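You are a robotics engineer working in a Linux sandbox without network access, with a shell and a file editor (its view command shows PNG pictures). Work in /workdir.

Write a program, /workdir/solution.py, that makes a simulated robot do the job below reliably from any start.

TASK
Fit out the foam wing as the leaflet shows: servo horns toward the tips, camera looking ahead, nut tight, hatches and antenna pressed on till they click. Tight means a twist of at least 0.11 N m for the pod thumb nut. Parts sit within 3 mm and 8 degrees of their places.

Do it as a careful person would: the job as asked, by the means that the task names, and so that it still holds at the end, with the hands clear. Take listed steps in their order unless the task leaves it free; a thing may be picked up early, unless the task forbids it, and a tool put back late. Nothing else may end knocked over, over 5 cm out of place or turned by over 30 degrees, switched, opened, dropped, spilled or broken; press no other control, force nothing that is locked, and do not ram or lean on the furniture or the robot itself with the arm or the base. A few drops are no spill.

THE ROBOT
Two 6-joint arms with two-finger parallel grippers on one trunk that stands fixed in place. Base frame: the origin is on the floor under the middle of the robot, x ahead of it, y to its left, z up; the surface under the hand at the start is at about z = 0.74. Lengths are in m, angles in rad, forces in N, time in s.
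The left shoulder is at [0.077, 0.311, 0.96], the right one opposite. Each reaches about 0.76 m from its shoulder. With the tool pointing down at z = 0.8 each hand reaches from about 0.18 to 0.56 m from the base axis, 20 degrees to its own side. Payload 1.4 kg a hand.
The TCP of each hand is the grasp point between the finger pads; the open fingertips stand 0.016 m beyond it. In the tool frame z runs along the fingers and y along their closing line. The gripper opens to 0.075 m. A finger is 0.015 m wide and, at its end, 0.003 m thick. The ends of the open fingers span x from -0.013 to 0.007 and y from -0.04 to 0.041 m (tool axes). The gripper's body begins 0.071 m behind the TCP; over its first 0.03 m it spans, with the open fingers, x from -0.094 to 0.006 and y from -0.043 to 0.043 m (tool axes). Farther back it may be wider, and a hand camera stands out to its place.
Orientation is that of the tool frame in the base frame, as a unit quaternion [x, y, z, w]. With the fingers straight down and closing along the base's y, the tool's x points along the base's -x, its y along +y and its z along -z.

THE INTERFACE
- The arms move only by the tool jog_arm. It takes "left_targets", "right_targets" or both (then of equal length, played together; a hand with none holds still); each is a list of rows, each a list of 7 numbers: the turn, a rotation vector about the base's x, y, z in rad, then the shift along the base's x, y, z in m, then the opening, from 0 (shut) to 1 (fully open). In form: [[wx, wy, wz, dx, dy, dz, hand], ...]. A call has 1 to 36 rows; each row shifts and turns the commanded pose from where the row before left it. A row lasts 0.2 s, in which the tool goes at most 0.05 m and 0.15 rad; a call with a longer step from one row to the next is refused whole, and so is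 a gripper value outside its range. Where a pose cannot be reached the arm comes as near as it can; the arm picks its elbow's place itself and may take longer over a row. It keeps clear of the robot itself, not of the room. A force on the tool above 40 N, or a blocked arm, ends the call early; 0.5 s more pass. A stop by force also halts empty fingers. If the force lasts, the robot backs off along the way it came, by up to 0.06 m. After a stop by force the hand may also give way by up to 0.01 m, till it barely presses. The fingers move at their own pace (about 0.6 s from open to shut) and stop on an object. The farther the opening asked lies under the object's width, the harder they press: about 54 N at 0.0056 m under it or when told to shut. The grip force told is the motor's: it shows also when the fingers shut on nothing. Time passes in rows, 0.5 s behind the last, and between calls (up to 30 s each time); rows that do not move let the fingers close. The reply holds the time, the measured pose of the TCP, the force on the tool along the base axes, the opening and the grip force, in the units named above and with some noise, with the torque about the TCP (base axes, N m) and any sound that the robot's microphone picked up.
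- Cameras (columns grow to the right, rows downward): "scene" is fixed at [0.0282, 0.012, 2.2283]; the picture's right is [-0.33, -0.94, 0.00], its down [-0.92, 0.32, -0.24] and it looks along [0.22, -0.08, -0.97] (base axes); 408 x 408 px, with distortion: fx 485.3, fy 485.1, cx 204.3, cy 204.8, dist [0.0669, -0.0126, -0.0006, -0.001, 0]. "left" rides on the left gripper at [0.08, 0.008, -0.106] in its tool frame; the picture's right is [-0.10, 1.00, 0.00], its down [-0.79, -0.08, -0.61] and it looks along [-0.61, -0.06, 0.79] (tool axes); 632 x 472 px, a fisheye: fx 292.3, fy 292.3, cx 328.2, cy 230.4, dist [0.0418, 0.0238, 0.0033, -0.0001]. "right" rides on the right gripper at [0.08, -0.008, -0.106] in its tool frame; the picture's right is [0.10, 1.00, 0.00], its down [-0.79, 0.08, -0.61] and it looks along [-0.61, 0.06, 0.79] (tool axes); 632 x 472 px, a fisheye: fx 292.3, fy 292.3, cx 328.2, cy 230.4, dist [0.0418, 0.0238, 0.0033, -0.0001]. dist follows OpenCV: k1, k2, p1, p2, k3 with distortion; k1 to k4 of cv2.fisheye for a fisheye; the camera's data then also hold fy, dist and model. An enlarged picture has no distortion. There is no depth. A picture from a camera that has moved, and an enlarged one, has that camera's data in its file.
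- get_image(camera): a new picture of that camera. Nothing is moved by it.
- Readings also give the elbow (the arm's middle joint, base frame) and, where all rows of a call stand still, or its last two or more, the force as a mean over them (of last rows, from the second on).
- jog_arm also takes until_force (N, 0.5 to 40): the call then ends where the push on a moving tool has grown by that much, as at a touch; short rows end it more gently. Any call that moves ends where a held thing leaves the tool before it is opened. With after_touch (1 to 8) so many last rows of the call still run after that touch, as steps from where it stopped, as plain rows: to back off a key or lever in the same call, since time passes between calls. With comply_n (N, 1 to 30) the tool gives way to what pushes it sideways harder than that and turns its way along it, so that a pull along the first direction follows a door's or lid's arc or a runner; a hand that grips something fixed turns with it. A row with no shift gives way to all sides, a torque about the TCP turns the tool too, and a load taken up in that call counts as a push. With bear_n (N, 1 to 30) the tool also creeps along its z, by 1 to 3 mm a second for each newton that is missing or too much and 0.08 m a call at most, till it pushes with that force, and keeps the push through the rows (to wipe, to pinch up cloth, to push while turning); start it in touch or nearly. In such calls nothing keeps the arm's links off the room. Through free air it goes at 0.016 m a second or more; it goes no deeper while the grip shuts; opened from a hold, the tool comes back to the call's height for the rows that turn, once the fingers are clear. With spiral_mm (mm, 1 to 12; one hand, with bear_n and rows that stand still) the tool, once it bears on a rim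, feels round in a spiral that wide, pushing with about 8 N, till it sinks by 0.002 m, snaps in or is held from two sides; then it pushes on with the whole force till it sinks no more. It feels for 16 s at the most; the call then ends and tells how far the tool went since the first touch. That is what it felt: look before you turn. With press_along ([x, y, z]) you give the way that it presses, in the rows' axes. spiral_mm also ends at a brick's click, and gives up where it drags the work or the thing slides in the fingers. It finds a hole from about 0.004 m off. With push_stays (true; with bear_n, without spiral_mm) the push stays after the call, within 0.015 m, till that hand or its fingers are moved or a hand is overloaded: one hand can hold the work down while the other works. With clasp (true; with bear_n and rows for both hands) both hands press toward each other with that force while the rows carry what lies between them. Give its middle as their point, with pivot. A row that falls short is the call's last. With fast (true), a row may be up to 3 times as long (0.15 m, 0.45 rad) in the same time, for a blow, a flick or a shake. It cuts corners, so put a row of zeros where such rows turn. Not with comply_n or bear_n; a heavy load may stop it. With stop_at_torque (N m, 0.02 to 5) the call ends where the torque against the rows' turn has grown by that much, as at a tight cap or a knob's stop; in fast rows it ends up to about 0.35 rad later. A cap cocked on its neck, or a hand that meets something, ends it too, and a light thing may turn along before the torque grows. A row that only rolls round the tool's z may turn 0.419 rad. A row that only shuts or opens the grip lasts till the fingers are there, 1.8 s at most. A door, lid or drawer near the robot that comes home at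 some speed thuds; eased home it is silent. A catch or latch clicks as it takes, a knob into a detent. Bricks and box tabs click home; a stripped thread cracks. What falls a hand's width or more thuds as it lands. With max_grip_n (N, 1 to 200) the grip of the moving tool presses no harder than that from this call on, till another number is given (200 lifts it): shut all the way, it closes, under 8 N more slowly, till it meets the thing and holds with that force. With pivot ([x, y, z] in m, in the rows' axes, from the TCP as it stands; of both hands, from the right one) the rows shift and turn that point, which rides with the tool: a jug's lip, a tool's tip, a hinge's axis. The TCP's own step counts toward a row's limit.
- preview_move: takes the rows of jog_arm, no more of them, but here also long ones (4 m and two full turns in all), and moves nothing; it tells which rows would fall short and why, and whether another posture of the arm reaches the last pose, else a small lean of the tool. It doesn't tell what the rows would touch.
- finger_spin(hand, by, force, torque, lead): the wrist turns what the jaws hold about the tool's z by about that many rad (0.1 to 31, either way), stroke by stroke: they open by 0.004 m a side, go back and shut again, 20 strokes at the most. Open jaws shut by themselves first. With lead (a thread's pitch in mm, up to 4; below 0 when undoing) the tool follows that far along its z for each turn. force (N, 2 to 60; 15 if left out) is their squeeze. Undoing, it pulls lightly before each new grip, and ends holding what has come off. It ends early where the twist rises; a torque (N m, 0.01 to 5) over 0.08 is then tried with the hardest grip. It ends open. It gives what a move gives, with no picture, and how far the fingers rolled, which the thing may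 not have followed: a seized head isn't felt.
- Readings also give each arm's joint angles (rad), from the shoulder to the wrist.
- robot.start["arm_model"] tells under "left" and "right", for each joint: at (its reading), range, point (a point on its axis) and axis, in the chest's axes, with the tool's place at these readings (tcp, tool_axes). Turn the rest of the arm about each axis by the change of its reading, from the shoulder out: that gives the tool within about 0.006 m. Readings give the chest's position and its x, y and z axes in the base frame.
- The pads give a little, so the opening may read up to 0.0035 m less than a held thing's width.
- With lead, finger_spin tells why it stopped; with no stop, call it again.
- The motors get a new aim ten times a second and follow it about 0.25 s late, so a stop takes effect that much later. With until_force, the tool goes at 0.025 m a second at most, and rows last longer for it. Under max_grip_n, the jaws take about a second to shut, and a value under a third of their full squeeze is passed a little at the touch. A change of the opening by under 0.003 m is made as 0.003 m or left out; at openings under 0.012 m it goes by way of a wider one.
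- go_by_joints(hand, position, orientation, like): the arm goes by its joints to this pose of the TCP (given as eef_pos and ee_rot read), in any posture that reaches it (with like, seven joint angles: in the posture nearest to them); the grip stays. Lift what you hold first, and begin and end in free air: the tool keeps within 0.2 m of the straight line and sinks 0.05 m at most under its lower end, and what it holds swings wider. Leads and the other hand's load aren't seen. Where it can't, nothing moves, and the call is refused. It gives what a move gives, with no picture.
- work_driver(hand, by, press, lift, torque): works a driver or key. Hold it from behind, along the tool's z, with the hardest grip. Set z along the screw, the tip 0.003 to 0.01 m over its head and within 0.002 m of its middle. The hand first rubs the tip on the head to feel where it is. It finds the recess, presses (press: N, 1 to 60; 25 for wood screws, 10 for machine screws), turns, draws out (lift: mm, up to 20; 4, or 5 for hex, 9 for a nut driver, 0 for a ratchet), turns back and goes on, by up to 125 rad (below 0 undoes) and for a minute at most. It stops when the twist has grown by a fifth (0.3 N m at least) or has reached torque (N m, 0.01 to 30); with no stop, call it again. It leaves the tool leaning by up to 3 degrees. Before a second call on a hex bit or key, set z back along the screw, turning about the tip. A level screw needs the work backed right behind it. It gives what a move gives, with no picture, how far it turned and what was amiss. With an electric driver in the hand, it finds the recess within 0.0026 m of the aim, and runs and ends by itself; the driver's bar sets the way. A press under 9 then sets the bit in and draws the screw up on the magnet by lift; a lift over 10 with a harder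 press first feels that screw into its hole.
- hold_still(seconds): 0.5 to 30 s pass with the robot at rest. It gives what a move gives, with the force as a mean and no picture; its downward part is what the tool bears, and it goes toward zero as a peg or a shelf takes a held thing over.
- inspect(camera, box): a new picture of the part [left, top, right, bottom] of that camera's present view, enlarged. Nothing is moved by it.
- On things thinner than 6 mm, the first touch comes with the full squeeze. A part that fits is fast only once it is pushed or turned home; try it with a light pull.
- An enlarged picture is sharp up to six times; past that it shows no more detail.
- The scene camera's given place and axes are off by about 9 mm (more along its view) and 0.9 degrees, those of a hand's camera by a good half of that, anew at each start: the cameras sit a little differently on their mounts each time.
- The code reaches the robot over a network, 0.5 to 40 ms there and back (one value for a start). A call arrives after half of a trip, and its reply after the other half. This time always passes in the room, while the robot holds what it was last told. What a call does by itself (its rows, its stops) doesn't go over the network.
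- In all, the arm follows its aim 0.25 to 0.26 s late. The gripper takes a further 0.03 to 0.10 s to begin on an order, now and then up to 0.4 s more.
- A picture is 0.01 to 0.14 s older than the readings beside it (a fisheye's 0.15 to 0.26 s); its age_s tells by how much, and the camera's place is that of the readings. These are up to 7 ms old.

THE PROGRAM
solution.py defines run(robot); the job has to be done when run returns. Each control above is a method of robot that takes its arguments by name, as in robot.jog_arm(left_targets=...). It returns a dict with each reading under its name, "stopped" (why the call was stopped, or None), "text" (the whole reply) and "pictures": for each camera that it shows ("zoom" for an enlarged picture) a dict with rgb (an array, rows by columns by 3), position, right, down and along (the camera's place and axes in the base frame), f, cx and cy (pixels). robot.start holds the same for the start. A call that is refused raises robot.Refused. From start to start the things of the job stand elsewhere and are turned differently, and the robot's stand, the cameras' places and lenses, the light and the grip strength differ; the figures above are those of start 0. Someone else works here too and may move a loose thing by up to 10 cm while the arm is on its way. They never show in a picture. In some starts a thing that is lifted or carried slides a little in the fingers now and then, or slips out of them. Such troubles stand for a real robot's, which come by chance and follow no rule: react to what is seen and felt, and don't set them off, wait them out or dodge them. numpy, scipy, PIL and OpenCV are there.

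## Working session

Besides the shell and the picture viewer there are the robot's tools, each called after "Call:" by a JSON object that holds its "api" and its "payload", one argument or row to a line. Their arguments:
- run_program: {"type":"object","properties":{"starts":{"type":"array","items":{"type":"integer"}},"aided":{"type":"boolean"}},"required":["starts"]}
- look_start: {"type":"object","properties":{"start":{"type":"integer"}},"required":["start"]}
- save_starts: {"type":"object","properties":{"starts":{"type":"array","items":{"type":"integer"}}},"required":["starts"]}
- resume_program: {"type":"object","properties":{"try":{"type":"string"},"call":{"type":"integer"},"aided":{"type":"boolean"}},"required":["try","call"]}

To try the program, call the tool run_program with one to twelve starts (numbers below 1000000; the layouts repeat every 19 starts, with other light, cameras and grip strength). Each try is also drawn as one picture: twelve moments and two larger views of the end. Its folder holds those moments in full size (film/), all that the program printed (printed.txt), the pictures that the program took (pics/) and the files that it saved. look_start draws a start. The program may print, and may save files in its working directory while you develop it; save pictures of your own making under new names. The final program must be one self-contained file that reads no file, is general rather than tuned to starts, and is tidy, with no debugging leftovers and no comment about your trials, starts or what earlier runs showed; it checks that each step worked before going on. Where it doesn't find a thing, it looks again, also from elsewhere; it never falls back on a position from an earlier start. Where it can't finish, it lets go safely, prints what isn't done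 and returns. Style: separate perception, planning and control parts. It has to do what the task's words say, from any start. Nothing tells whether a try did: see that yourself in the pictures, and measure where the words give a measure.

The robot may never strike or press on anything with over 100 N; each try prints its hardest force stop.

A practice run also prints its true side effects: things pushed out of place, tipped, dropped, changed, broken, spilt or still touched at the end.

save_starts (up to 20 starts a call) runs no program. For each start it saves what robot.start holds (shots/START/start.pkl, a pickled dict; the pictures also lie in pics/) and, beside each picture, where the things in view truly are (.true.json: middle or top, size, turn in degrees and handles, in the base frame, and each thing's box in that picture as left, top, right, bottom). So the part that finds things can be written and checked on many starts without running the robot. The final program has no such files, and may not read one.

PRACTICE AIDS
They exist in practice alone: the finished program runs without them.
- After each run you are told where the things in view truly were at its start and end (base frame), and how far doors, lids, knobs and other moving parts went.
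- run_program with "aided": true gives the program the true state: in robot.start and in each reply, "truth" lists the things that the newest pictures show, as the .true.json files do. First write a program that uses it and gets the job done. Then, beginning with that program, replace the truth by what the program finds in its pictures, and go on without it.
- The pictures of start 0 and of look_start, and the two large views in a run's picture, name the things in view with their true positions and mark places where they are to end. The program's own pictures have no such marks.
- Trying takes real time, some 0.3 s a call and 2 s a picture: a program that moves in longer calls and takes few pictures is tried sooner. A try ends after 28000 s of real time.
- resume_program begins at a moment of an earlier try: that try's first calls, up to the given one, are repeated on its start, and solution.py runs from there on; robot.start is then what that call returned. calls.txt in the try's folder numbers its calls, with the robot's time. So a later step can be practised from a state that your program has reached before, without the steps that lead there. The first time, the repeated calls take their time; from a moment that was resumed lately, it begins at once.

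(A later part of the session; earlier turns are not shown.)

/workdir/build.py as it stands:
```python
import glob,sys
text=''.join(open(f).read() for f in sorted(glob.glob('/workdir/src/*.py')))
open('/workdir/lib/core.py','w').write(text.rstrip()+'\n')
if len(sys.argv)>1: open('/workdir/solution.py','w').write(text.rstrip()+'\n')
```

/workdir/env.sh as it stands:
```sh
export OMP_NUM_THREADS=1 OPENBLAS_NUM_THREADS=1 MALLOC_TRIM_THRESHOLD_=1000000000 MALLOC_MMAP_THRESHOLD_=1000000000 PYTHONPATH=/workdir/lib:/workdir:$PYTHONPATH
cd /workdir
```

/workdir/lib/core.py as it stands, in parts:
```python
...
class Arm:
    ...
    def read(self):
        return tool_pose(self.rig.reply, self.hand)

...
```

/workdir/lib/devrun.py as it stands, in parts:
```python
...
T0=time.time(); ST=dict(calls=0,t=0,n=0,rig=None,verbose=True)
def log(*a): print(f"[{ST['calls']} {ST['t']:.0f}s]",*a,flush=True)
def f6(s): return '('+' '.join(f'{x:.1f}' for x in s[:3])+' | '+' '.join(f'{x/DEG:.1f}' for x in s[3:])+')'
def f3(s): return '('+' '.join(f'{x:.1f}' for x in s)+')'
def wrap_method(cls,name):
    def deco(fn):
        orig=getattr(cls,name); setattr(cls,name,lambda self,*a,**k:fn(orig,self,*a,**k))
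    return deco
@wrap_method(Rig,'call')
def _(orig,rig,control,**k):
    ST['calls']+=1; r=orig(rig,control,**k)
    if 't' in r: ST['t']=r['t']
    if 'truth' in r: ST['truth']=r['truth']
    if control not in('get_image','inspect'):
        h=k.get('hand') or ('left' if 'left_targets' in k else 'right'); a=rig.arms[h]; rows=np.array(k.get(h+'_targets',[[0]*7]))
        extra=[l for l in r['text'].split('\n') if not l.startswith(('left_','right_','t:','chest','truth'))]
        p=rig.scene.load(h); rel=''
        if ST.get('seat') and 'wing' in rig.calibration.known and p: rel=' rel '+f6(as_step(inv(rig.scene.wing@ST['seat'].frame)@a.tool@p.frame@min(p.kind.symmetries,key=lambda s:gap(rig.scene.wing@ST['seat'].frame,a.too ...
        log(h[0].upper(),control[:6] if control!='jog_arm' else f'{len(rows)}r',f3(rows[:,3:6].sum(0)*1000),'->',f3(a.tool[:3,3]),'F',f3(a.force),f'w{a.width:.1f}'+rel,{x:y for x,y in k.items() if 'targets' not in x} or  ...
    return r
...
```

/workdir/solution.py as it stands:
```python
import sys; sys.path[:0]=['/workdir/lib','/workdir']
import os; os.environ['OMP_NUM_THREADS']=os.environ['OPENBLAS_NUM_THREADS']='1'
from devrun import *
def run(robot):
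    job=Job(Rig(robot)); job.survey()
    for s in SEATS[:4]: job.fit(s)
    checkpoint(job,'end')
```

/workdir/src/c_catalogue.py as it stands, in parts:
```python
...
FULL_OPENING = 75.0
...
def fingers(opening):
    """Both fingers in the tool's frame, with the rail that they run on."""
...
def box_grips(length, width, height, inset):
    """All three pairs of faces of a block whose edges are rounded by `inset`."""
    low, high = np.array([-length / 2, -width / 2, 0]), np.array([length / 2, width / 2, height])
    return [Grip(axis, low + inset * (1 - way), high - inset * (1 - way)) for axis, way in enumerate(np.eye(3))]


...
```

```bash
cd /workdir; source env.sh; python3 - <<'E'
s=open('src/c_catalogue.py').read()
s=s.replace('''    """All three pairs of faces of a block whose edges are rounded by `inset`."""''','''    """The pairs of faces of a block, with edges rounded by `inset`, that fit between the fingers."""''')
s=s.replace("for axis, way in enumerate(np.eye(3))]","for axis, way in enumerate(np.eye(3))\n            if (high - low)[axis] < FULL_OPENING - 9]")
open('src/c_catalogue.py','w').write(s)
E
python3 build.py; head -40 runs/011_start0/printed.txt | cut -c1-330
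```

```text
[1 2s] R 9r (-33.7 -356.3 -25.4) -> (263.1 -503.5 962.1) F (-1.0 1.2 -0.8) w74.9  right joints allow a turn about the tool's z of: [2.094, -2.094]
[2 5s] L 10r (22.2 -397.6 -23.8) -> (291.6 60.7 960.6) F (0.2 -0.7 -0.4) w74.9  left joints allow a turn about the tool's z of: [2.793, -1.396]
[4 5s] look L NO WING (0.0 0.0 0.0 | 0.0 0.0 0.0)
[5 12s] L 5r (71.0 162.3 -33.4) -> (369.3 225.9 922.5) F (-1.2 0.1 0.5) w74.9  left joints allow a turn about the tool's z of: [2.094, -2.094]
[8 12s] look L wing (11.1 -4.9 2.6 | -0.1 -0.0 0.2)
[8 12s] search 7s servo:0.75 servo:0.66 batte:0.54* autop:0.66 recei:0.84 motor:0.74 trans:0.70 satel:0.76 pod:0.91 camer:0.64 fin:0.71 fin:0.68
[9 23s] L 7r (-100.8 278.1 34.0) -> (263.8 507.6 958.1) F (0.7 1.0 1.2) w74.9  left joints allow a turn about the tool's z of: [2.094, -2.269]
[10 26s] R 11r (26.5 443.6 -2.2) -> (289.9 -63.2 959.2) F (-0.8 0.1 -0.6) w74.9  right joints allow a turn about the tool's z of: [1.396, -2.793]
[12 26s] look R wing (4.6 -1.2 -2.8 | 0.9 0.9 -6.0)
[13 30s] R 9r (90.3 -363.8 -27.6) -> (381.0 -428.3 929.2) F (1.4 -0.2 0.1) w74.9  right joints allow a turn about the tool's z of: [2.094, -2.094]
[16 30s] look R NO WING (-0.1 0.1 0.1 | -0.0 -0.0 0.0)
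[16 30s] search 4s spar:0.94 nut:0.68 tail :0.78 nose :0.80 anten:0.69*
[16 30s] ===== spar real 74s cpu 24s mem 231
[16 30s] plan 1.3s spar seat 1.4 right tilt 3 head -92 open 229 short 0.0 > right tilt 0 head 1 open 224 short 3.0 tip (1.0 0.0 5.6) w 220.0
Traceback (most recent call last):
  File "/workdir/lib/core.py", line 1808, in call
    reply = getattr(self.robot, control)(**arguments)
Refused: 3.0533333333333332 is not a number from 0 to 1

The above exception was the direct cause of the following exception:

Traceback (most recent call last):
  File "solution.py", line 6, in run
    for s in SEATS[:4]: job.fit(s)
                        ~~~~~~~^^^
  File "/workdir/lib/devrun.py", line 11, in <lambda>
    orig=getattr(cls,name); setattr(cls,name,lambda self,*a,**k:fn(orig,self,*a,**k))
                                                                ~~^^^^^^^^^^^^^^^^^^
  File "/workdir/lib/devrun.py", line 61, in _
    checkpoint(job,seat.name); ST['seat']=seat; return orig(job,seat,*a,**k)
                                                       ~~~~^^^^^^^^^^^^^^^^^
```

Call:
{"api": "run_program", "payload": {
  "starts": [0],
  "aided": true
}}

```text
start 0: the program crashed; ended at 48 s after 26 calls; force stops 0; side effects: wing spar is still touched; picture: runs/012_start0/film.png
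truly, at the start (base frame, m): foam wing middle [0.391, -0.112, 0.758], turned -89.0 degrees; carbon spar middle [0.407, -0.394, 0.75], turned -2.0 degrees; wing battery middle [0.314, 0.284, 0.756], turned -93.0 degrees; radio receiver middle [0.283, 0.213, 0.751], turned 99.0 degrees; autopilot module middle [0.394, 0.28, 0.752], turned -93.0 degrees; motor driver middle [0.335, 0.223, 0.751], turned -93.0 degrees; wing camera middle [0.449, 0.215, 0.757], turned -93.0 degrees; satellite receiver middle [0.391, 0.218, 0.752], turned -93.0 degrees; video transmitter middle [0.452, 0.277, 0.755], turned -93.0 degrees; servo middle [0.293, 0.171, 0.756], turned -93.0 degrees; servo middle [0.349, 0.168, 0.756], turned -93.0 degrees; wing fin middle [0.424, 0.167, 0.783], turned -93.0 degrees; wing fin middle [0.505, 0.162, 0.783], turned -93.0 degrees; motor pod middle [0.505, 0.244, 0.759], turned -93.0 degrees; nose hatch middle [0.335, -0.452, 0.753], turned -92.0 degrees; tail hatch middle [0.462, -0.457, 0.752], turned -92.0 degrees
truly, at the end (base frame, m): foam wing middle [0.391, -0.112, 0.758], turned -89.0 degrees; carbon spar middle [0.41, -0.114, 0.79], turned 91.0 degrees; wing battery middle [0.314, 0.284, 0.756], turned -93.0 degrees; radio receiver middle [0.283, 0.213, 0.751], turned 99.0 degrees; autopilot module middle [0.394, 0.28, 0.752], turned -93.0 degrees; motor driver middle [0.335, 0.223, 0.751], turned -93.0 degrees; wing camera middle [0.449, 0.215, 0.757], turned -93.0 degrees; satellite receiver middle [0.391, 0.218, 0.752], turned -93.0 degrees; video transmitter middle [0.452, 0.277, 0.755], turned -93.0 degrees; servo middle [0.293, 0.171, 0.756], turned -93.0 degrees; servo middle [0.349, 0.168, 0.756], turned -93.0 degrees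; wing fin middle [0.424, 0.167, 0.783], turned -93.0 degrees; wing fin middle [0.505, 0.162, 0.783], turned -93.0 degrees; motor pod middle [0.505, 0.244, 0.759], turned -93.0 degrees; nose hatch middle [0.335, -0.452, 0.753], turned -92.0 degrees; tail hatch middle [0.462, -0.456, 0.752], turned -92.0 degrees
.0) -> (337.2 -391.2 765.7) F (0.2 1.5 0.5) w3.8  right joints allow a turn about the tool's z of: [2.443, -1.745]
[23 44s] R 3r (-0.1 0.0 40.2) -> (336.3 -390.9 801.3) F (1.2 0.1 0.5) w3.8 rel (-10.1 -282.6 25.4 | 2.7 -1.5 86.6)  right joints allow a turn about the tool's z of: [2.443, -1.745]
[24 48s] R 14r (77.8 223.1 14.7) -> (411.8 -177.4 818.0) F (-0.9 -1.6 -0.1) w3.8 rel (1.3 0.2 43.4 | 0.3 -0.2 -0.4)  right joints allow a turn about the tool's z of: [3.316, -0.873]
Traceback (most recent call last):
  File "solution.py", line 6, in run
    for s in SEATS[:4]: job.fit(s)
                        ~~~~~~~^^^
  File "/workdir/lib/devrun.py", line 11, in <lambda>
    orig=getattr(cls,name); setattr(cls,name,lambda self,*a,**k:fn(orig,self,*a,**k))
                                                                ~~^^^^^^^^^^^^^^^^^^
  File "/workdir/lib/devrun.py", line 61, in _
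    checkpoint(job,seat.name); ST['seat']=seat; return orig(job,seat,*a,**k)
                                                       ~~~~^^^^^^^^^^^^^^^^^
  File "/workdir/lib/core.py", line 2071, in fit
    self.insert(part, seat, carry.leave, spin)
    ~~~~~~~~~~~^^^^^^^^^^^^^^^^^^^^^^^^^^^^^^^
  File "/workdir/lib/core.py", line 2031, in insert
    arm.look(focus_on(part.kind, arm.tool @ part.frame))
    ~~~~~~~~^^^^^^^^^^^^^^^^^^^^^^^^^^^^^^^^^^^^^^^^^^^^
  File "/workdir/lib/core.py", line 1914, in look
    return self.rig.scene.observe(self.hand, self.shoot(*focuses), self.width)
           ~~~~~~~~~~~~~~~~~~~~~~^^^^^^^^^^^^^^^^^^^^^^^^^^^^^^^^^^^^^^^^^^^^^
  File "/workdir/lib/devrun.py", line 11, in <lambda>
    orig=getattr(cls,name); setattr(cls,name,lambda self,*a,**k:fn(orig,self,*a,**k))
                                                                ~~^^^^^^^^^^^^^^^^^^
  File "/workdir/lib/devrun.py", line 38, in _
    v=orig(scene,hand,shots,opening); rel1=inv(scene.wing)@C.tool(hand,read); ST['view']=v
  File "/workdir/lib/core.py", line 1248, in observe
    self.follow_load(view, part)
    ~~~~~~~~~~~~~~~~^^^^^^^^^^^^
  File "/workdir/lib/core.py", line 1286, in follow_load
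    fit = fits[fits[1].support > fits[0].support + 0.04]
          ~~~~^^^^^^^^^^^^^^^^^^^^^^^^^^^^^^^^^^^^^^^^^^
TypeError: list indices must be integers or slices, not numpy.bool
```

```bash
cd /workdir; source env.sh; python3 - <<'E'
s=open('src/g_scene.py').read()
s=s.replace("fit = fits[fits[1].support > fits[0].support + 0.04]","fit = fits[1] if fits[1].support > fits[0].support + 0.04 else fits[0]")
open('src/g_scene.py','w').write(s)
s=open('lib/devrun.py').read()
s=s.replace('''def log(*a): print(f"[{ST['calls']} {ST['t']:.0f}s]",*a,flush=True)''','''def log(*a):
    with open('log.txt','a') as f: print(f"[{ST['calls']} {ST['t']:.0f}s]",*a,file=f)
def guarded(fn):
    def run(robot):
        try: fn(robot)
        except Exception: log(traceback.format_exc()); print('CRASH',traceback.format_exc()[-300:])
    return run''')
s=s.replace("if not l.startswith(('left_','right_','t:','chest','truth'))]","if not l.startswith(('left_','right_','t:','chest','truth')) and 'joints allow' not in l]")
open('lib/devrun.py','w').write(s)
s=open('solution.py').read()
s=s.replace("def run(robot)","@guarded\ndef run(robot)")
open('solution.py','w').write(s)
E
python3 build.py; sed -n 12,22p runs/012_start0/printed.txt | cut -c1-200
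```

```text
[16 30s] search 4s spar:0.94 nut:0.68 tail :0.78 nose :0.80 anten:0.68*
[16 30s] ===== spar real 50s cpu 23s mem 232
[16 30s] plan 1.3s spar seat 2.8 right tilt 15 head -2 open 14 short 0.0 > right tilt 15 head 91 open 12 short 3.0 tip (0.0 -70.2 4.2) w 5.0
[17 39s] R 4r (-35.0 27.2 -113.7) -> (341.9 -396.2 820.1) F (-0.7 0.1 0.6) w14.1  right joints allow a turn about the tool's z of: [2.443, -1.745]
[19 39s] look R wing (6.7 -1.2 -2.3 | -0.4 -0.2 -0.5)
[19 39s] refit spar True (1.4 -2.3 -1.5 | 0.4 0.3 -0.6) (403.9 -393.1 742.3)
[20 41s] R 2r (-7.8 3.2 -37.8) -> (339.0 -390.4 780.2) F (-0.2 1.0 0.7) w14.1  right joints allow a turn about the tool's z of: [2.443, -1.745]
[21 42s] R 2r (-1.0 -0.4 -14.2) -> (337.5 -390.4 766.2) F (-0.6 -1.0 0.7) w14.1  right joints allow a turn about the tool's z of: [2.443, -1.745]
[22 43s] R 1r (0.0 0.0 0.0) -> (337.2 -391.2 765.7) F (0.2 1.5 0.5) w3.8  right joints allow a turn about the tool's z of: [2.443, -1.745]
[23 44s] R 3r (-0.1 0.0 40.2) -> (336.3 -390.9 801.3) F (1.2 0.1 0.5) w3.8 rel (-10.1 -282.6 25.4 | 2.7 -1.5 86.6)  right joints allow a turn about the tool's z of: [2.443, -1.745]
[24 48s] R 14r (77.8 223.1 14.7) -> (411.8 -177.4 818.0) F (-0.9 -1.6 -0.1) w3.8 rel (1.3 0.2 43.4 | 0.3 -0.2 -0.4)  right joints allow a turn about the tool's z of: [3.316, -0.873]
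```

Call:
{"api": "run_program", "payload": {
  "starts": [0],
  "aided": true
}}

```text
start 0: the program ran to its end; ended at 186 s after 177 calls; force stops 0; side effects: none; picture: runs/013_start0/film.png
truly, at the start (base frame, m): foam wing middle [0.391, -0.112, 0.758], turned -89.0 degrees; carbon spar middle [0.407, -0.394, 0.75], turned -2.0 degrees; wing battery middle [0.314, 0.284, 0.756], turned -93.0 degrees; radio receiver middle [0.283, 0.213, 0.751], turned 99.0 degrees; autopilot module middle [0.394, 0.28, 0.752], turned -93.0 degrees; motor driver middle [0.335, 0.223, 0.751], turned -93.0 degrees; wing camera middle [0.449, 0.215, 0.757], turned -93.0 degrees; satellite receiver middle [0.391, 0.218, 0.752], turned -93.0 degrees; video transmitter middle [0.452, 0.277, 0.755], turned -93.0 degrees; servo middle [0.293, 0.171, 0.756], turned -93.0 degrees; servo middle [0.349, 0.168, 0.756], turned -93.0 degrees; wing fin middle [0.424, 0.167, 0.783], turned -93.0 degrees; wing fin middle [0.505, 0.162, 0.783], turned -93.0 degrees; motor pod middle [0.505, 0.244, 0.759], turned -93.0 degrees; nose hatch middle [0.335, -0.452, 0.753], turned -92.0 degrees; tail hatch middle [0.462, -0.457, 0.752], turned -92.0 degrees
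truly, at the end (base frame, m): foam wing middle [0.393, -0.11, 0.758], turned -89.0 degrees; carbon spar middle [0.411, -0.093, 0.762], turned 91.0 degrees; wing battery middle [0.314, 0.284, 0.756], turned -93.0 degrees; autopilot module middle [0.394, 0.28, 0.752], turned -93.0 degrees; motor driver middle [0.335, 0.223, 0.751], turned -93.0 degrees; wing camera middle [0.449, 0.215, 0.757], turned -93.0 degrees; satellite receiver middle [0.391, 0.218, 0.752], turned -93.0 degrees; video transmitter middle [0.452, 0.277, 0.755], turned -93.0 degrees; servo middle [0.452, 0.016, 0.762], turned 91.0 degrees; servo middle [0.349, 0.168, 0.756], turned -93.0 degrees; wing fin middle [0.424, 0.167, 0.783], turned -93.0 degrees; wing fin middle [0.505, 0.162, 0.783], turned -93.0 degrees; motor pod middle [0.505, 0.244, 0.759], turned -93.0 degrees; nose hatch middle [0.335, -0.452, 0.753], turned -92.0 degrees; tail hatch middle [0.462, -0.456, 0.752], turned -92.0 degrees; pod thumb nut middle [0.246, -0.572, 0.746], turned -174.0 degrees
/workdir/lib/core.py:683: RuntimeWarning: invalid value encountered in sqrt
  return (distance if self.bend is not None else points[..., 2] * (points[..., 2] / distance) ** 0.5) / self.focal[0]
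CRASH rkdir/lib/core.py", line 2063, in fit
    part, carry = self.choose(seat)
                  ~~~~~~~~~~~^^^^^^
  File "/workdir/lib/core.py", line 1985, in choose
    raise Trouble(f"there is no way to bring the {seat.kind} to its place")
core.Trouble: there is no way to bring the servo to its place
```

```bash
cd /workdir; tail -n +13 runs/013_start0/log.txt | cut -c1-220
```

```text
[16 31s] ===== spar real 79s cpu 25s mem 230
[16 31s] plan 1.6s spar seat 2.8 right tilt 15 head -2 open 14 short 0.0 > right tilt 15 head 91 open 12 short 3.0 tip (0.0 -70.2 4.2) w 5.0
[17 41s] R 4r (-32.2 28.8 -112.8) -> (343.4 -395.7 820.2) F (0.1 -0.3 -0.1) w14.1  
[19 41s] look R wing (6.6 -1.9 -2.5 | -0.5 -0.2 -0.5)
[19 41s] refit spar True (1.0 -2.5 -1.5 | 0.4 0.3 -0.5) (403.8 -393.0 742.2)
[20 44s] R 2r (-10.3 2.9 -37.8) -> (338.5 -390.7 780.1) F (1.5 0.1 -0.6) w14.1  
[21 44s] R 2r (-0.6 -0.1 -14.2) -> (337.0 -390.3 765.6) F (-0.1 -0.7 0.2) w14.1  
[22 45s] R 1r (0.0 0.0 0.0) -> (336.7 -390.5 765.1) F (0.7 -1.2 0.2) w3.8  
[23 46s] R 3r (-0.1 0.0 40.1) -> (335.5 -391.4 801.0) F (-0.5 -0.1 -0.7) w3.8 rel (-10.5 -282.9 25.5 | 3.2 -1.8 86.6)  
[24 50s] R 14r (78.9 223.0 14.5) -> (412.9 -177.0 817.5) F (1.3 0.6 0.7) w3.8 rel (2.2 1.0 43.8 | 0.5 -0.1 -0.3)  
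[26 50s] look R wing (-0.2 -2.7 -1.5 | -0.6 -0.3 0.1) load 0.87 (0.1 -0.1 0.3 | -1.0 -0.3 -0.1)
[27 52s] R 3r (-1.6 2.1 -24.3) -> (410.6 -178.5 792.7) F (-0.4 0.8 0.6) w3.8 rel (-0.1 -0.5 17.9 | -0.2 0.1 0.2)  
[29 52s] look R wing (0.2 -0.3 -0.1 | -0.0 0.0 0.1) load 0.85 (0.2 -0.2 0.4 | -1.2 -0.3 -0.3)
[30 54s] R 1r (-0.5 1.0 -1.3) -> (409.7 -178.4 788.2) F (-0.1 0.7 -0.2) w3.8 rel (-0.8 -0.6 13.2 | 0.0 0.4 0.1)  
[31 55s] R 1r (0.5 0.6 3.1) -> (409.7 -178.3 789.6) F (0.5 0.8 -0.7) w3.8 rel (-0.5 -0.5 14.7 | 0.1 -0.0 0.0)  
[32 56s] R 1r (0.5 0.5 1.6) -> (409.1 -178.7 790.5) F (0.6 -0.8 -0.2) w3.8 rel (-1.0 -0.9 15.4 | -0.1 0.1 -0.2)  
[33 56s] R 1r (1.1 0.9 0.7) -> (410.9 -177.5 792.1) F (-0.4 -0.1 -0.3) w3.8 rel (0.8 0.3 17.1 | 0.0 0.0 -0.1)  
[34 58s] R 6r (-0.6 -0.2 -15.2) -> (413.5 -175.0 785.5) F (0.0 0.2 0.3) w3.8 rel (3.5 2.9 11.0 | 0.5 -0.8 0.1)  
[36 58s] look R wing (-0.4 -0.4 1.5 | 0.1 0.2 -0.0) load 0.61 (4.3 1.2 -18.9 | 4.1 13.5 -1.0)
[37 60s] R 3r (-0.0 -0.0 8.1) -> (411.9 -175.8 787.3) F (0.1 1.2 0.7) w3.8 rel (0.5 -4.0 17.1 | -13.1 -4.3 1.4)  
[38 61s] R 2r (-1.4 0.3 -15.7) -> (409.9 -176.0 777.7) F (-1.3 0.6 0.6) w3.8 rel (-1.2 -1.7 20.3 | -1.4 -0.5 0.5)  
[40 61s] look R wing (0.1 1.1 -0.1 | -0.1 -0.1 0.5) load 0.67 (-0.2 -1.9 0.7 | -2.8 -1.1 0.3)
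[41 63s] R 1r (-1.2 0.4 -4.8) -> (409.5 -175.5 777.7) F (0.8 0.1 3.4) w3.8 rel (1.1 -0.7 21.6 | 0.4 -0.1 -0.0)  
[42 64s] R 1r (-1.0 0.7 -5.1) -> (409.6 -175.1 777.0) F (0.0 0.7 6.3) w3.8 rel (1.3 -0.3 20.4 | -0.0 -0.3 -0.1)  
[43 65s] R 1r (-1.1 0.3 -4.4) -> (409.4 -175.0 776.3) F (-1.8 1.0 6.3) w3.8 rel (1.1 -0.2 19.7 | -0.1 -0.2 -0.1)  
[44 66s] R 1r (-0.9 0.2 -3.7) -> (409.5 -174.4 775.7) F (-2.5 0.9 8.4) w3.8 rel (1.0 0.3 18.5 | -0.6 -0.1 0.0)  
[45 67s] R 6r (-1.0 -0.4 -17.4) -> (409.2 -174.3 773.0) F (-2.5 1.9 17.4) w3.8 rel (0.5 0.4 15.8 | -0.7 -0.6 0.2)  
[47 67s] look R wing (-0.1 -0.6 4.0 | 0.5 0.0 0.2) load 0.79 (1.6 1.2 6.5 | -1.8 -3.2 0.5)
[48 70s] R 3r (-0.0 -0.0 8.1) -> (408.8 -174.9 777.5) F (-2.3 2.3 13.0) w3.8 rel (-0.1 -2.0 17.8 | 3.0 1.1 -0.2)  
[49 70s] R 1r (0.1 2.7 3.0) -> (408.7 -173.6 777.1) F (-1.8 0.9 12.1) w3.8 rel (-0.2 -1.0 15.3 | 1.0 0.4 -0.1)  
[51 70s] look R wing (-0.2 -1.1 0.0 | 0.2 -0.2 -0.2) load 0.77 (0.5 0.0 0.2 | -0.9 0.2 -0.2)
[52 72s] R 1r (0.4 2.9 2.3) -> (408.7 -172.6 777.5) F (-1.2 0.8 11.3) w3.8 rel (-0.1 -1.8 14.2 | -0.2 0.5 -0.3)  
[53 73s] R 1r (0.3 1.8 1.8) -> (409.0 -172.4 777.8) F (0.4 1.4 10.3) w3.8 rel (-0.0 -1.7 14.5 | -0.2 0.2 -0.0)  
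[54 74s] R 1r (-0.0 1.6 1.5) -> (408.2 -170.9 777.9) F (-1.0 -0.2 10.0) w3.8 rel (-0.9 -0.2 14.6 | -0.2 0.2 0.1)  
[55 74s] R 1r (0.8 0.1 1.4) -> (408.6 -172.0 778.2) F (-0.5 -0.1 9.5) w3.8 rel (-0.1 -1.2 14.8 | -0.3 -0.7 -0.1)  
[56 76s] R 5r (0.4 1.1 -13.4) -> (408.4 -171.0 776.5) F (-2.5 -0.6 15.4) w3.8 rel (-0.6 -0.3 12.9 | -0.6 -0.1 0.0)  
[58 76s] look R wing (-0.3 -0.9 0.3 | 0.0 0.1 -0.1) load 0.73 (0.7 0.1 0.5 | 0.1 -0.2 0.2)
[59 78s] R 3r (-0.0 -0.0 8.1) -> (408.4 -171.3 777.9) F (-1.4 -0.5 11.4) w3.8 rel (-0.3 -1.5 14.0 | -0.3 -0.1 -0.2)  
[60 79s] R 1r (0.5 1.5 2.8) -> (408.4 -171.1 778.0) F (-1.6 0.3 9.8) w3.8 rel (-0.5 -1.3 14.1 | -0.3 0.0 -0.1)  
[62 79s] look R wing (-0.1 -0.6 -0.7 | -0.1 0.0 -0.1) load 0.75 (-0.3 0.0 0.6 | -0.3 4.6 -0.5)
[63 81s] R 1r (0.6 1.2 2.8) -> (408.9 -172.7 777.8) F (-0.8 -0.7 8.7) w3.8 rel (-0.1 -3.5 12.7 | -0.9 -0.2 -0.1)  
[64 82s] R 1r (0.1 3.2 2.5) -> (408.9 -172.5 778.2) F (-0.1 -1.0 6.2) w3.8 rel (-0.2 -3.1 13.6 | -0.4 0.1 0.0)  
[65 82s] R 1r (0.1 3.0 2.2) -> (408.8 -171.5 778.9) F (0.2 -1.1 7.8) w3.8 rel (-0.4 -2.1 14.6 | -0.1 0.3 0.1)  
[66 83s] R 1r (0.2 2.1 1.5) -> (408.7 -171.1 779.1) F (-0.4 -1.8 6.3) w3.8 rel (-0.4 -1.7 14.8 | -0.1 0.3 0.0)  
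[67 85s] R 5r (0.3 1.7 -13.1) -> (408.9 -169.8 777.4) F (-2.6 -2.1 11.5) w3.8 rel (-0.1 -0.5 12.7 | -0.6 -0.0 -0.1)  
[69 85s] look R wing (-0.5 -1.5 -0.5 | -0.2 0.2 -0.0) load 0.78 (0.3 0.0 0.6 | 0.0 -0.3 0.1)
[70 87s] R 3r (-0.0 -0.0 8.1) -> (408.3 -170.9 777.4) F (-2.4 -0.8 7.2) w3.8 rel (-0.6 -2.4 12.2 | -0.4 0.1 -0.1)  
[71 88s] R 1r (0.6 2.3 4.7) -> (408.5 -170.4 778.2) F (0.5 -3.9 7.0) w3.8 rel (-0.4 -1.9 13.1 | -0.2 0.1 -0.2)  
[73 88s] look R wing (0.0 -0.1 -0.9 | -0.1 0.0 0.0) load 0.78 (-0.0 0.0 0.5 | 0.0 0.0 -0.0)
[74 90s] R 1r (0.5 2.0 4.2) -> (408.6 -165.7 778.4) F (-0.1 0.1 5.7) w3.8 rel (-0.7 2.7 14.0 | 0.8 0.1 0.2)  
[75 90s] R 1r (0.5 -2.5 3.2) -> (408.6 -165.1 779.1) F (-0.8 -1.9 2.9) w3.8 rel (-0.8 3.3 14.9 | 1.0 0.1 0.4)  
[76 91s] R 1r (0.5 -3.1 2.5) -> (408.9 -163.2 779.3) F (-0.4 -0.8 2.1) w3.8 rel (-0.1 5.2 15.3 | 1.2 0.4 -0.1)  
[77 92s] R 1r (0.3 -4.9 2.3) -> (408.9 -163.7 779.6) F (0.4 0.1 2.5) w3.8 rel (-0.3 4.8 15.5 | 1.1 0.2 0.1)  
[78 93s] R 5r (0.3 -4.5 -12.4) -> (409.5 -165.2 777.9) F (-1.7 0.5 6.6) w3.8 rel (0.8 3.1 13.3 | 0.6 -0.3 -0.3)  
[80 93s] look R wing (-1.7 2.1 -0.8 | -0.1 0.0 0.3) load 0.82 (-3.6 -0.1 0.8 | -0.8 6.6 -0.7)
[81 95s] R 1r (0.0 0.0 0.0) -> (411.5 -162.6 777.0) F (-2.2 0.1 7.5) w12.2 rel (1.5 7.6 4.5 | -6.2 -0.2 0.6)  
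[82 97s] R 4r (-4.1 -0.1 45.4) -> (403.9 -164.6 806.5) F (-0.4 0.3 -0.3) w11.8  
[84 97s] look R wing (0.1 -0.3 -2.1 | -0.4 -0.1 -0.1)
[84 97s] refit spar True (0.5 0.4 0.9 | 1.2 -3.5 -0.1) (409.7 -108.7 752.9)
[84 97s] ===== left servo real 276s cpu 39s mem 230
[84 97s] plan 9.0s left servo seat inf
[84 97s] plan 0.4s left servo seat 3.2 left tilt 0 head 87 open 32 short 0.0 > left tilt 0 head -90 open 27 short 3.5 tip (0.0 -1.0 7.8) w 23.0
[85 111s] R 17r (-144.7 -351.5 155.8) -> (264.7 -501.3 961.2) F (-0.2 1.3 0.5) w11.8  
[86 114s] L 9r (32.1 -334.1 -136.1) -> (300.2 166.0 826.8) F (-0.3 -0.3 0.0) w32.3  
[88 114s] look L wing (-0.7 -0.8 -0.5 | -0.0 -0.2 -0.1)
[88 114s] refit servo True (-1.7 2.2 -0.8 | -0.1 0.1 -1.0) (296.9 174.2 742.5)
[89 116s] L 3r (-5.0 8.1 -46.1) -> (296.6 174.3 778.8) F (-0.9 -0.1 0.7) w32.3  
[90 117s] L 2r (0.2 -1.1 -12.6) -> (296.4 174.6 766.4) F (-0.2 -0.1 0.3) w32.3  
[91 118s] L 1r (0.0 0.0 0.0) -> (296.4 174.6 766.3) F (-1.0 0.4 1.3) w21.8  
[92 119s] L 3r (0.0 -0.0 40.2) -> (293.3 175.7 804.4) F (0.6 -1.2 -0.2) w21.8 rel (162.1 -162.0 33.6 | -0.2 0.0 176.2)  
[93 124s] L 22r (165.5 -159.0 -3.4) -> (457.3 12.0 807.0) F (-1.9 1.4 -0.2) w21.8 rel (-2.2 0.7 36.1 | 0.2 -0.0 0.5)  
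[95 124s] look L wing (-1.7 3.5 -4.1 | 0.2 0.3 0.1) load 0.86 (1.8 0.0 -0.0 | 0.2 0.2 0.1)
[96 127s] L 3r (-0.5 -4.6 -20.1) -> (457.1 9.1 781.1) F (-0.6 0.2 -0.4) w21.8 rel (0.0 -0.5 10.3 | 0.1 -0.0 -0.3)  
[98 127s] look L wing (-0.0 0.4 -0.2 | 0.0 -0.0 0.0) load 0.86 (0.2 0.0 -0.3 | -0.0 0.1 0.1)
[99 129s] L 1r (0.1 -1.1 0.7) -> (458.0 7.9 781.9) F (0.3 1.0 0.7) w21.8 rel (-0.9 0.3 11.3 | -0.0 0.2 -0.3)  
[100 130s] L 1r (-0.8 0.3 -0.3) -> (457.7 8.9 780.6) F (-1.2 1.9 0.0) w21.8 rel (-0.4 -0.6 10.1 | -0.1 -0.2 0.2)  
[101 130s] L 1r (-0.5 -0.6 0.9) -> (455.1 8.9 779.1) F (-2.0 2.9 0.5) w21.8 rel (2.1 -0.7 8.5 | -0.2 -0.1 0.1)  
[102 131s] L 1r (2.1 -0.7 2.5) -> (458.9 6.9 786.0) F (-2.0 1.7 0.1) w21.8 rel (-1.8 1.4 15.4 | 0.2 0.3 -0.3)  
[103 133s] L 5r (-1.7 1.3 -12.9) -> (457.8 7.9 777.4) F (0.2 0.3 1.4) w21.8 rel (-0.8 0.4 6.8 | 0.1 0.3 -0.3)  
[105 133s] look L wing (-0.5 0.0 0.6 | 0.1 0.0 -0.1) load 0.85 (0.0 0.0 -0.1 | 0.1 0.0 0.1)
[106 134s] L 2r (-0.0 0.0 8.0) -> (456.1 9.1 780.0) F (-1.0 -0.7 -0.6) w21.8 rel (1.1 -1.0 9.5 | -0.2 0.0 -0.3)  
[107 135s] L 1r (1.1 -1.0 2.5) -> (457.6 6.8 784.8) F (0.1 0.8 -0.6) w21.8 rel (-0.5 1.4 14.3 | 0.0 0.2 0.1)  
[109 135s] look L wing (0.5 -0.3 -0.3 | 0.0 -0.0 0.0) load 0.85 (-0.1 -0.0 0.1 | -0.1 0.0 -0.1)
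[110 137s] L 1r (-1.0 1.7 -2.9) -> (456.1 9.1 779.2) F (1.1 -2.1 0.2) w21.8 rel (0.7 -0.8 8.6 | -0.1 0.0 0.4)  
[111 138s] L 1r (0.7 -0.8 2.4) -> (455.1 7.8 781.9) F (-1.5 2.1 0.0) w21.8 rel (1.8 0.5 11.4 | 0.0 -0.3 -0.2)  
[112 139s] L 1r (1.7 0.5 -0.4) -> (458.8 7.9 783.3) F (1.5 -2.1 0.3) w21.8 rel (-2.0 0.4 12.7 | 0.2 -0.0 0.0)  
[113 139s] L 1r (-2.0 0.4 -1.7) -> (456.8 8.1 779.4) F (3.4 -2.2 0.1) w21.8 rel (-0.1 0.2 8.8 | 0.0 0.2 -0.1)  
[114 141s] L 3r (0.0 0.2 -6.3) -> (457.0 8.9 778.0) F (-3.1 1.9 1.4) w21.8 rel (-0.2 -0.6 7.4 | -0.1 -0.1 0.0)  
[116 141s] look L wing (-0.7 -0.8 0.3 | -0.0 0.0 -0.1) load 0.85 (0.0 0.0 -0.1 | 0.0 0.0 0.1)
[117 143s] L 2r (-0.0 0.0 8.0) -> (455.5 9.2 779.5) F (0.5 -0.5 -1.1) w21.8 rel (1.5 -1.0 9.0 | -0.3 -0.4 -0.1)  
[118 143s] L 1r (1.4 -0.9 3.0) -> (455.9 8.2 781.6) F (-0.5 0.0 0.1) w21.8 rel (1.1 -0.0 11.1 | -0.3 -0.2 -0.1)  
[120 143s] look L wing (0.1 0.2 -0.4 | -0.0 -0.0 0.0) load 0.85 (-0.0 0.0 0.0 | 0.0 0.0 -0.0)
[121 145s] L 1r (0.8 -0.1 0.3) -> (457.0 7.3 781.8) F (2.8 -2.2 -0.8) w21.8 rel (-0.2 0.8 11.3 | 0.2 0.1 0.1)  
[122 146s] L 1r (-0.2 0.7 -0.3) -> (456.7 8.0 781.0) F (1.3 -0.6 -0.7) w21.8 rel (0.1 0.0 10.5 | 0.1 0.0 0.2)  
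[123 147s] L 3r (0.1 -0.0 -8.0) -> (458.2 7.0 779.2) F (-0.3 0.3 0.3) w21.8 rel (-1.5 1.1 8.7 | 0.3 0.3 0.2)  
[125 147s] look L wing (-0.5 -0.7 0.1 | 0.0 0.0 -0.1) load 0.85 (-0.0 0.0 -0.0 | 0.0 0.0 0.0)
[126 149s] L 2r (-0.0 0.0 8.0) -> (455.9 6.7 782.0) F (-1.0 1.3 0.0) w21.8 rel (1.1 1.3 11.4 | 0.1 -0.2 -0.1)  
[127 150s] L 1r (1.0 1.3 0.5) -> (457.6 8.5 783.1) F (-0.6 0.5 0.2) w21.8 rel (-0.6 -0.4 12.6 | 0.1 -0.2 0.1)  
[129 150s] look L wing (-0.1 -0.4 -0.2 | -0.0 -0.0 -0.0) load 0.85 (-0.0 -0.0 0.0 | -0.0 0.0 -0.0)
[130 152s] L 1r (-0.6 0.0 -1.4) -> (456.8 9.0 779.6) F (0.9 -0.3 0.0) w21.8 rel (0.3 -0.6 9.1 | 0.1 0.0 -0.4)  
[131 152s] L 1r (0.3 -0.7 1.9) -> (457.7 8.9 783.5) F (-0.1 -0.3 -0.3) w21.8 rel (-0.7 -0.7 13.0 | -0.2 0.3 0.1)  
[132 153s] L 1r (-0.6 -0.6 -2.0) -> (457.1 8.1 782.2) F (0.4 0.9 0.3) w21.8 rel (-0.1 0.3 11.7 | 0.2 0.3 0.1)  
[133 154s] L 4r (0.0 0.2 -9.2) -> (457.8 8.0 776.0) F (-1.8 0.6 -0.2) w21.8 rel (-0.8 0.4 5.5 | 0.1 0.1 0.1)  
[135 154s] look L wing (0.1 0.8 0.3 | 0.0 -0.0 0.0) load 0.86 (0.0 0.0 -0.1 | 0.1 0.0 0.1)
[136 156s] L 2r (-0.0 0.0 8.0) -> (457.2 9.3 779.6) F (0.7 0.1 0.3) w21.8 rel (-0.0 -1.3 9.1 | -0.2 -0.2 0.1)  
[137 157s] L 1r (-0.1 -1.2 2.9) -> (457.0 8.6 781.6) F (0.6 0.5 -0.6) w21.8 rel (0.1 -0.6 11.1 | -0.2 -0.1 -0.1)  
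[139 157s] look L wing (0.5 0.8 -0.3 | -0.0 0.0 0.1) load 0.85 (-0.0 -0.0 0.1 | -0.0 0.0 0.0)
[140 159s] L 1r (-0.4 -1.2 0.2) -> (456.7 7.4 782.2) F (-0.9 1.2 -0.3) w21.8 rel (0.1 -0.0 11.7 | -0.2 -0.2 0.0)  
[141 160s] L 4r (0.1 0.1 -9.2) -> (458.3 5.5 778.1) F (0.3 0.8 1.2) w21.8 rel (-1.7 2.1 7.6 | 0.6 0.3 0.0)  
[143 160s] look L wing (0.1 0.1 0.1 | -0.0 0.0 0.0) load 0.85 (-0.0 -0.0 -0.0 | 0.0 0.0 -0.1)
[144 162s] L 2r (-0.0 0.0 8.0) -> (456.6 6.9 781.2) F (-0.3 1.1 -0.4) w21.8 rel (0.2 0.6 10.6 | 0.2 -0.1 0.1)  
[145 163s] L 1r (0.2 0.5 1.3) -> (456.8 7.1 781.3) F (0.6 -0.2 -0.5) w21.8 rel (-0.0 0.3 10.7 | 0.2 0.1 0.1)  
[147 163s] look L wing (-0.2 -0.1 -0.1 | 0.0 -0.0 -0.0) load 0.85 (-0.0 0.0 0.0 | 0.0 -0.0 0.1)
[148 165s] L 3r (0.2 0.3 -8.2) -> (457.9 6.9 778.3) F (-1.5 1.0 -0.3) w21.8 rel (-1.1 0.5 7.7 | 0.0 0.4 -0.3)  
[150 165s] look L wing (0.3 0.4 0.2 | -0.0 0.0 0.1) load 0.86 (0.0 -0.0 -0.0 | -0.0 -0.1 -0.1)
[151 167s] L 2r (-0.0 0.0 8.0) -> (458.3 7.4 782.6) F (-0.1 0.2 -0.5) w21.8 rel (-1.6 -0.2 12.1 | 0.0 0.3 0.0)  
[152 168s] L 1r (-1.5 -0.2 -0.1) -> (458.2 7.2 782.5) F (-0.1 -0.6 0.0) w21.8 rel (-1.5 0.1 12.0 | 0.1 0.4 0.0)  
[154 168s] look L wing (0.2 -0.2 -0.2 | 0.0 -0.0 0.0) load 0.86 (-0.0 -0.0 0.1 | -0.1 0.0 -0.0)
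[155 169s] L 1r (-1.6 0.2 -0.7) -> (456.8 6.8 783.7) F (2.6 -1.6 -0.7) w21.8 rel (-0.1 0.5 13.1 | -0.0 0.1 -0.1)  
[156 170s] L 1r (-0.1 0.5 -2.1) -> (456.3 7.6 780.9) F (0.9 -0.1 -0.5) w21.8 rel (0.5 -0.3 10.3 | -0.2 -0.1 -0.1)  
[157 171s] L 1r (0.4 -0.3 0.7) -> (454.9 8.3 779.6) F (1.5 -0.5 -0.5) w21.8 rel (2.0 -0.9 9.1 | 0.1 -0.5 0.0)  
[158 172s] L 1r (1.8 -1.0 1.9) -> (458.4 5.9 784.2) F (1.3 -1.3 0.2) w21.8 rel (-1.7 1.5 13.6 | 0.3 0.2 0.1)  
[159 173s] L 4r (-1.7 1.4 -11.1) -> (457.3 7.2 777.1) F (-1.3 2.1 0.8) w21.8 rel (-0.7 0.2 6.5 | 0.1 0.3 0.1)  
[161 173s] look L wing (-0.1 0.7 -0.0 | 0.0 0.1 -0.0) load 0.85 (0.0 0.0 -0.1 | 0.0 -0.0 0.1)
[162 175s] L 2r (-0.0 0.0 8.0) -> (456.3 10.3 779.2) F (-1.5 1.4 -0.7) w21.8 rel (0.6 -3.3 8.8 | -0.3 -0.2 0.1)  
[163 176s] L 1r (0.5 -3.2 3.3) -> (457.3 5.8 784.1) F (0.3 -1.4 -1.1) w21.8 rel (-0.7 1.4 13.6 | 0.3 0.3 -0.1)  
[165 176s] look L wing (0.4 -0.3 0.2 | 0.0 -0.0 -0.0) load 0.86 (-0.0 0.0 0.0 | 0.0 0.1 0.0)
[166 178s] L 1r (-1.0 1.5 -2.7) -> (455.4 7.4 782.4) F (-1.1 0.7 -0.1) w21.8 rel (1.1 -0.2 11.9 | -0.0 -0.3 -0.0)  
[167 178s] L 1r (1.0 -0.2 -0.9) -> (456.1 6.5 780.2) F (1.2 0.3 0.4) w21.8 rel (0.3 0.8 9.7 | 0.2 0.0 -0.0)  
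[168 179s] L 1r (0.3 0.7 1.3) -> (457.5 6.3 783.2) F (1.2 -1.2 -0.2) w21.8 rel (-1.2 0.8 12.7 | -0.2 0.3 -0.1)  
[169 180s] L 1r (-1.1 0.9 -1.6) -> (455.4 8.0 781.2) F (-1.2 2.2 0.1) w21.8 rel (1.1 -0.9 10.7 | -0.3 -0.3 -0.0)  
[170 181s] L 3r (1.0 -0.8 -8.2) -> (456.5 7.1 778.6) F (0.3 -0.3 -0.2) w21.8 rel (-0.2 0.2 8.1 | 0.2 0.1 0.1)  
[172 181s] look L wing (-1.2 -1.0 0.6 | -0.0 0.1 -0.1) load 0.86 (0.0 -0.0 -0.0 | 0.0 -0.0 -0.1)
[173 183s] L 2r (-0.0 0.0 8.0) -> (455.6 6.3 781.1) F (-1.4 1.0 -0.6) w21.8 rel (1.2 1.3 10.6 | 0.2 -0.2 -0.0)  
[174 184s] L 1r (0.0 0.0 0.0) -> (455.6 6.1 781.3) F (0.6 0.2 0.4) w26.9 rel (1.2 1.5 10.8 | 0.2 -0.2 -0.0)  
[175 185s] L 3r (-0.0 -0.0 45.0) -> (455.5 4.7 824.9) F (-0.2 0.6 -0.5) w26.9  
[177 185s] look L wing (1.0 0.4 -0.6 | -0.0 -0.1 0.1)
[177 185s] refit servo True (0.6 -1.6 1.7 | 3.1 -0.0 -0.5) (455.7 11.0 748.7)
[177 185s] ===== right servo real 487s cpu 64s mem 230
[177 185s] plan 6.4s right servo seat inf
[177 185s] Traceback (most recent call last):
  File "/workdir/lib/devrun.py", line 10, in run
    try: fn(robot)
         ~~^^^^^^^
  File "solution.py", line 7, in run
    for s in SEATS[:4]: job.fit(s)
                        ~~~~~~~^^^
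  File "/workdir/lib/devrun.py", line 17, in <lambda>
    orig=getattr(cls,name); setattr(cls,name,lambda self,*a,**k:fn(orig,self,*a,**k))
                                                                ~~^^^^^^^^^^^^^^^^^^
  File "/workdir/lib/devrun.py", line 67, in _
    checkpoint(job,seat.name); ST['seat']=seat; return orig(job,seat,*a,**k)
                                                       ~~~~^^^^^^^^^^^^^^^^^
  File "/workdir/lib/core.py", line 2063, in fit
    part, carry = self.choose(seat)
                  ~~~~~~~~~~~^^^^^^
  File "/workdir/lib/core.py", line 1985, in choose
    raise Trouble(f"there is no way to bring the {seat.kind} to its place")
core.Trouble: there is no way to bring the servo to its place
```

```bash
cd /workdir; source env.sh; cat > show.py <<'E'
import sys,glob,cv2,numpy as np
run=glob.glob(f'/workdir/runs/{sys.argv[1]}*')[0]; size=int(sys.argv[2]); ims=[]
for a in sys.argv[3:]:
    n=a.rstrip('zf'); f=sorted(glob.glob(f'{run}/an/{int(n):04d}*.jpg'))[0]; im=cv2.imread(f); k=im.shape[1]//632
    tiles=[im[:,632*i:632*i+632] for i in range(k)]
    for t in (tiles[:1] if a[-1]=='z' else tiles[-1:] if a[-1]=='f' else tiles):
        t=cv2.resize(t,(size,size),interpolation=cv2.INTER_AREA); cv2.putText(t,n,(3,14),0,0.5,(255,0,255)); ims.append(t)
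c=min(len(ims),1900//size); ims+=[ims[0]*0]*(-len(ims)%c)
cv2.imwrite('/workdir/v/a.png',np.vstack([np.hstack(ims[i:i+c]) for i in range(0,len(ims),c)]))
E
python3 show.py 013 632 29 36z 47z 105z 177z
```

```text
(no output)
```

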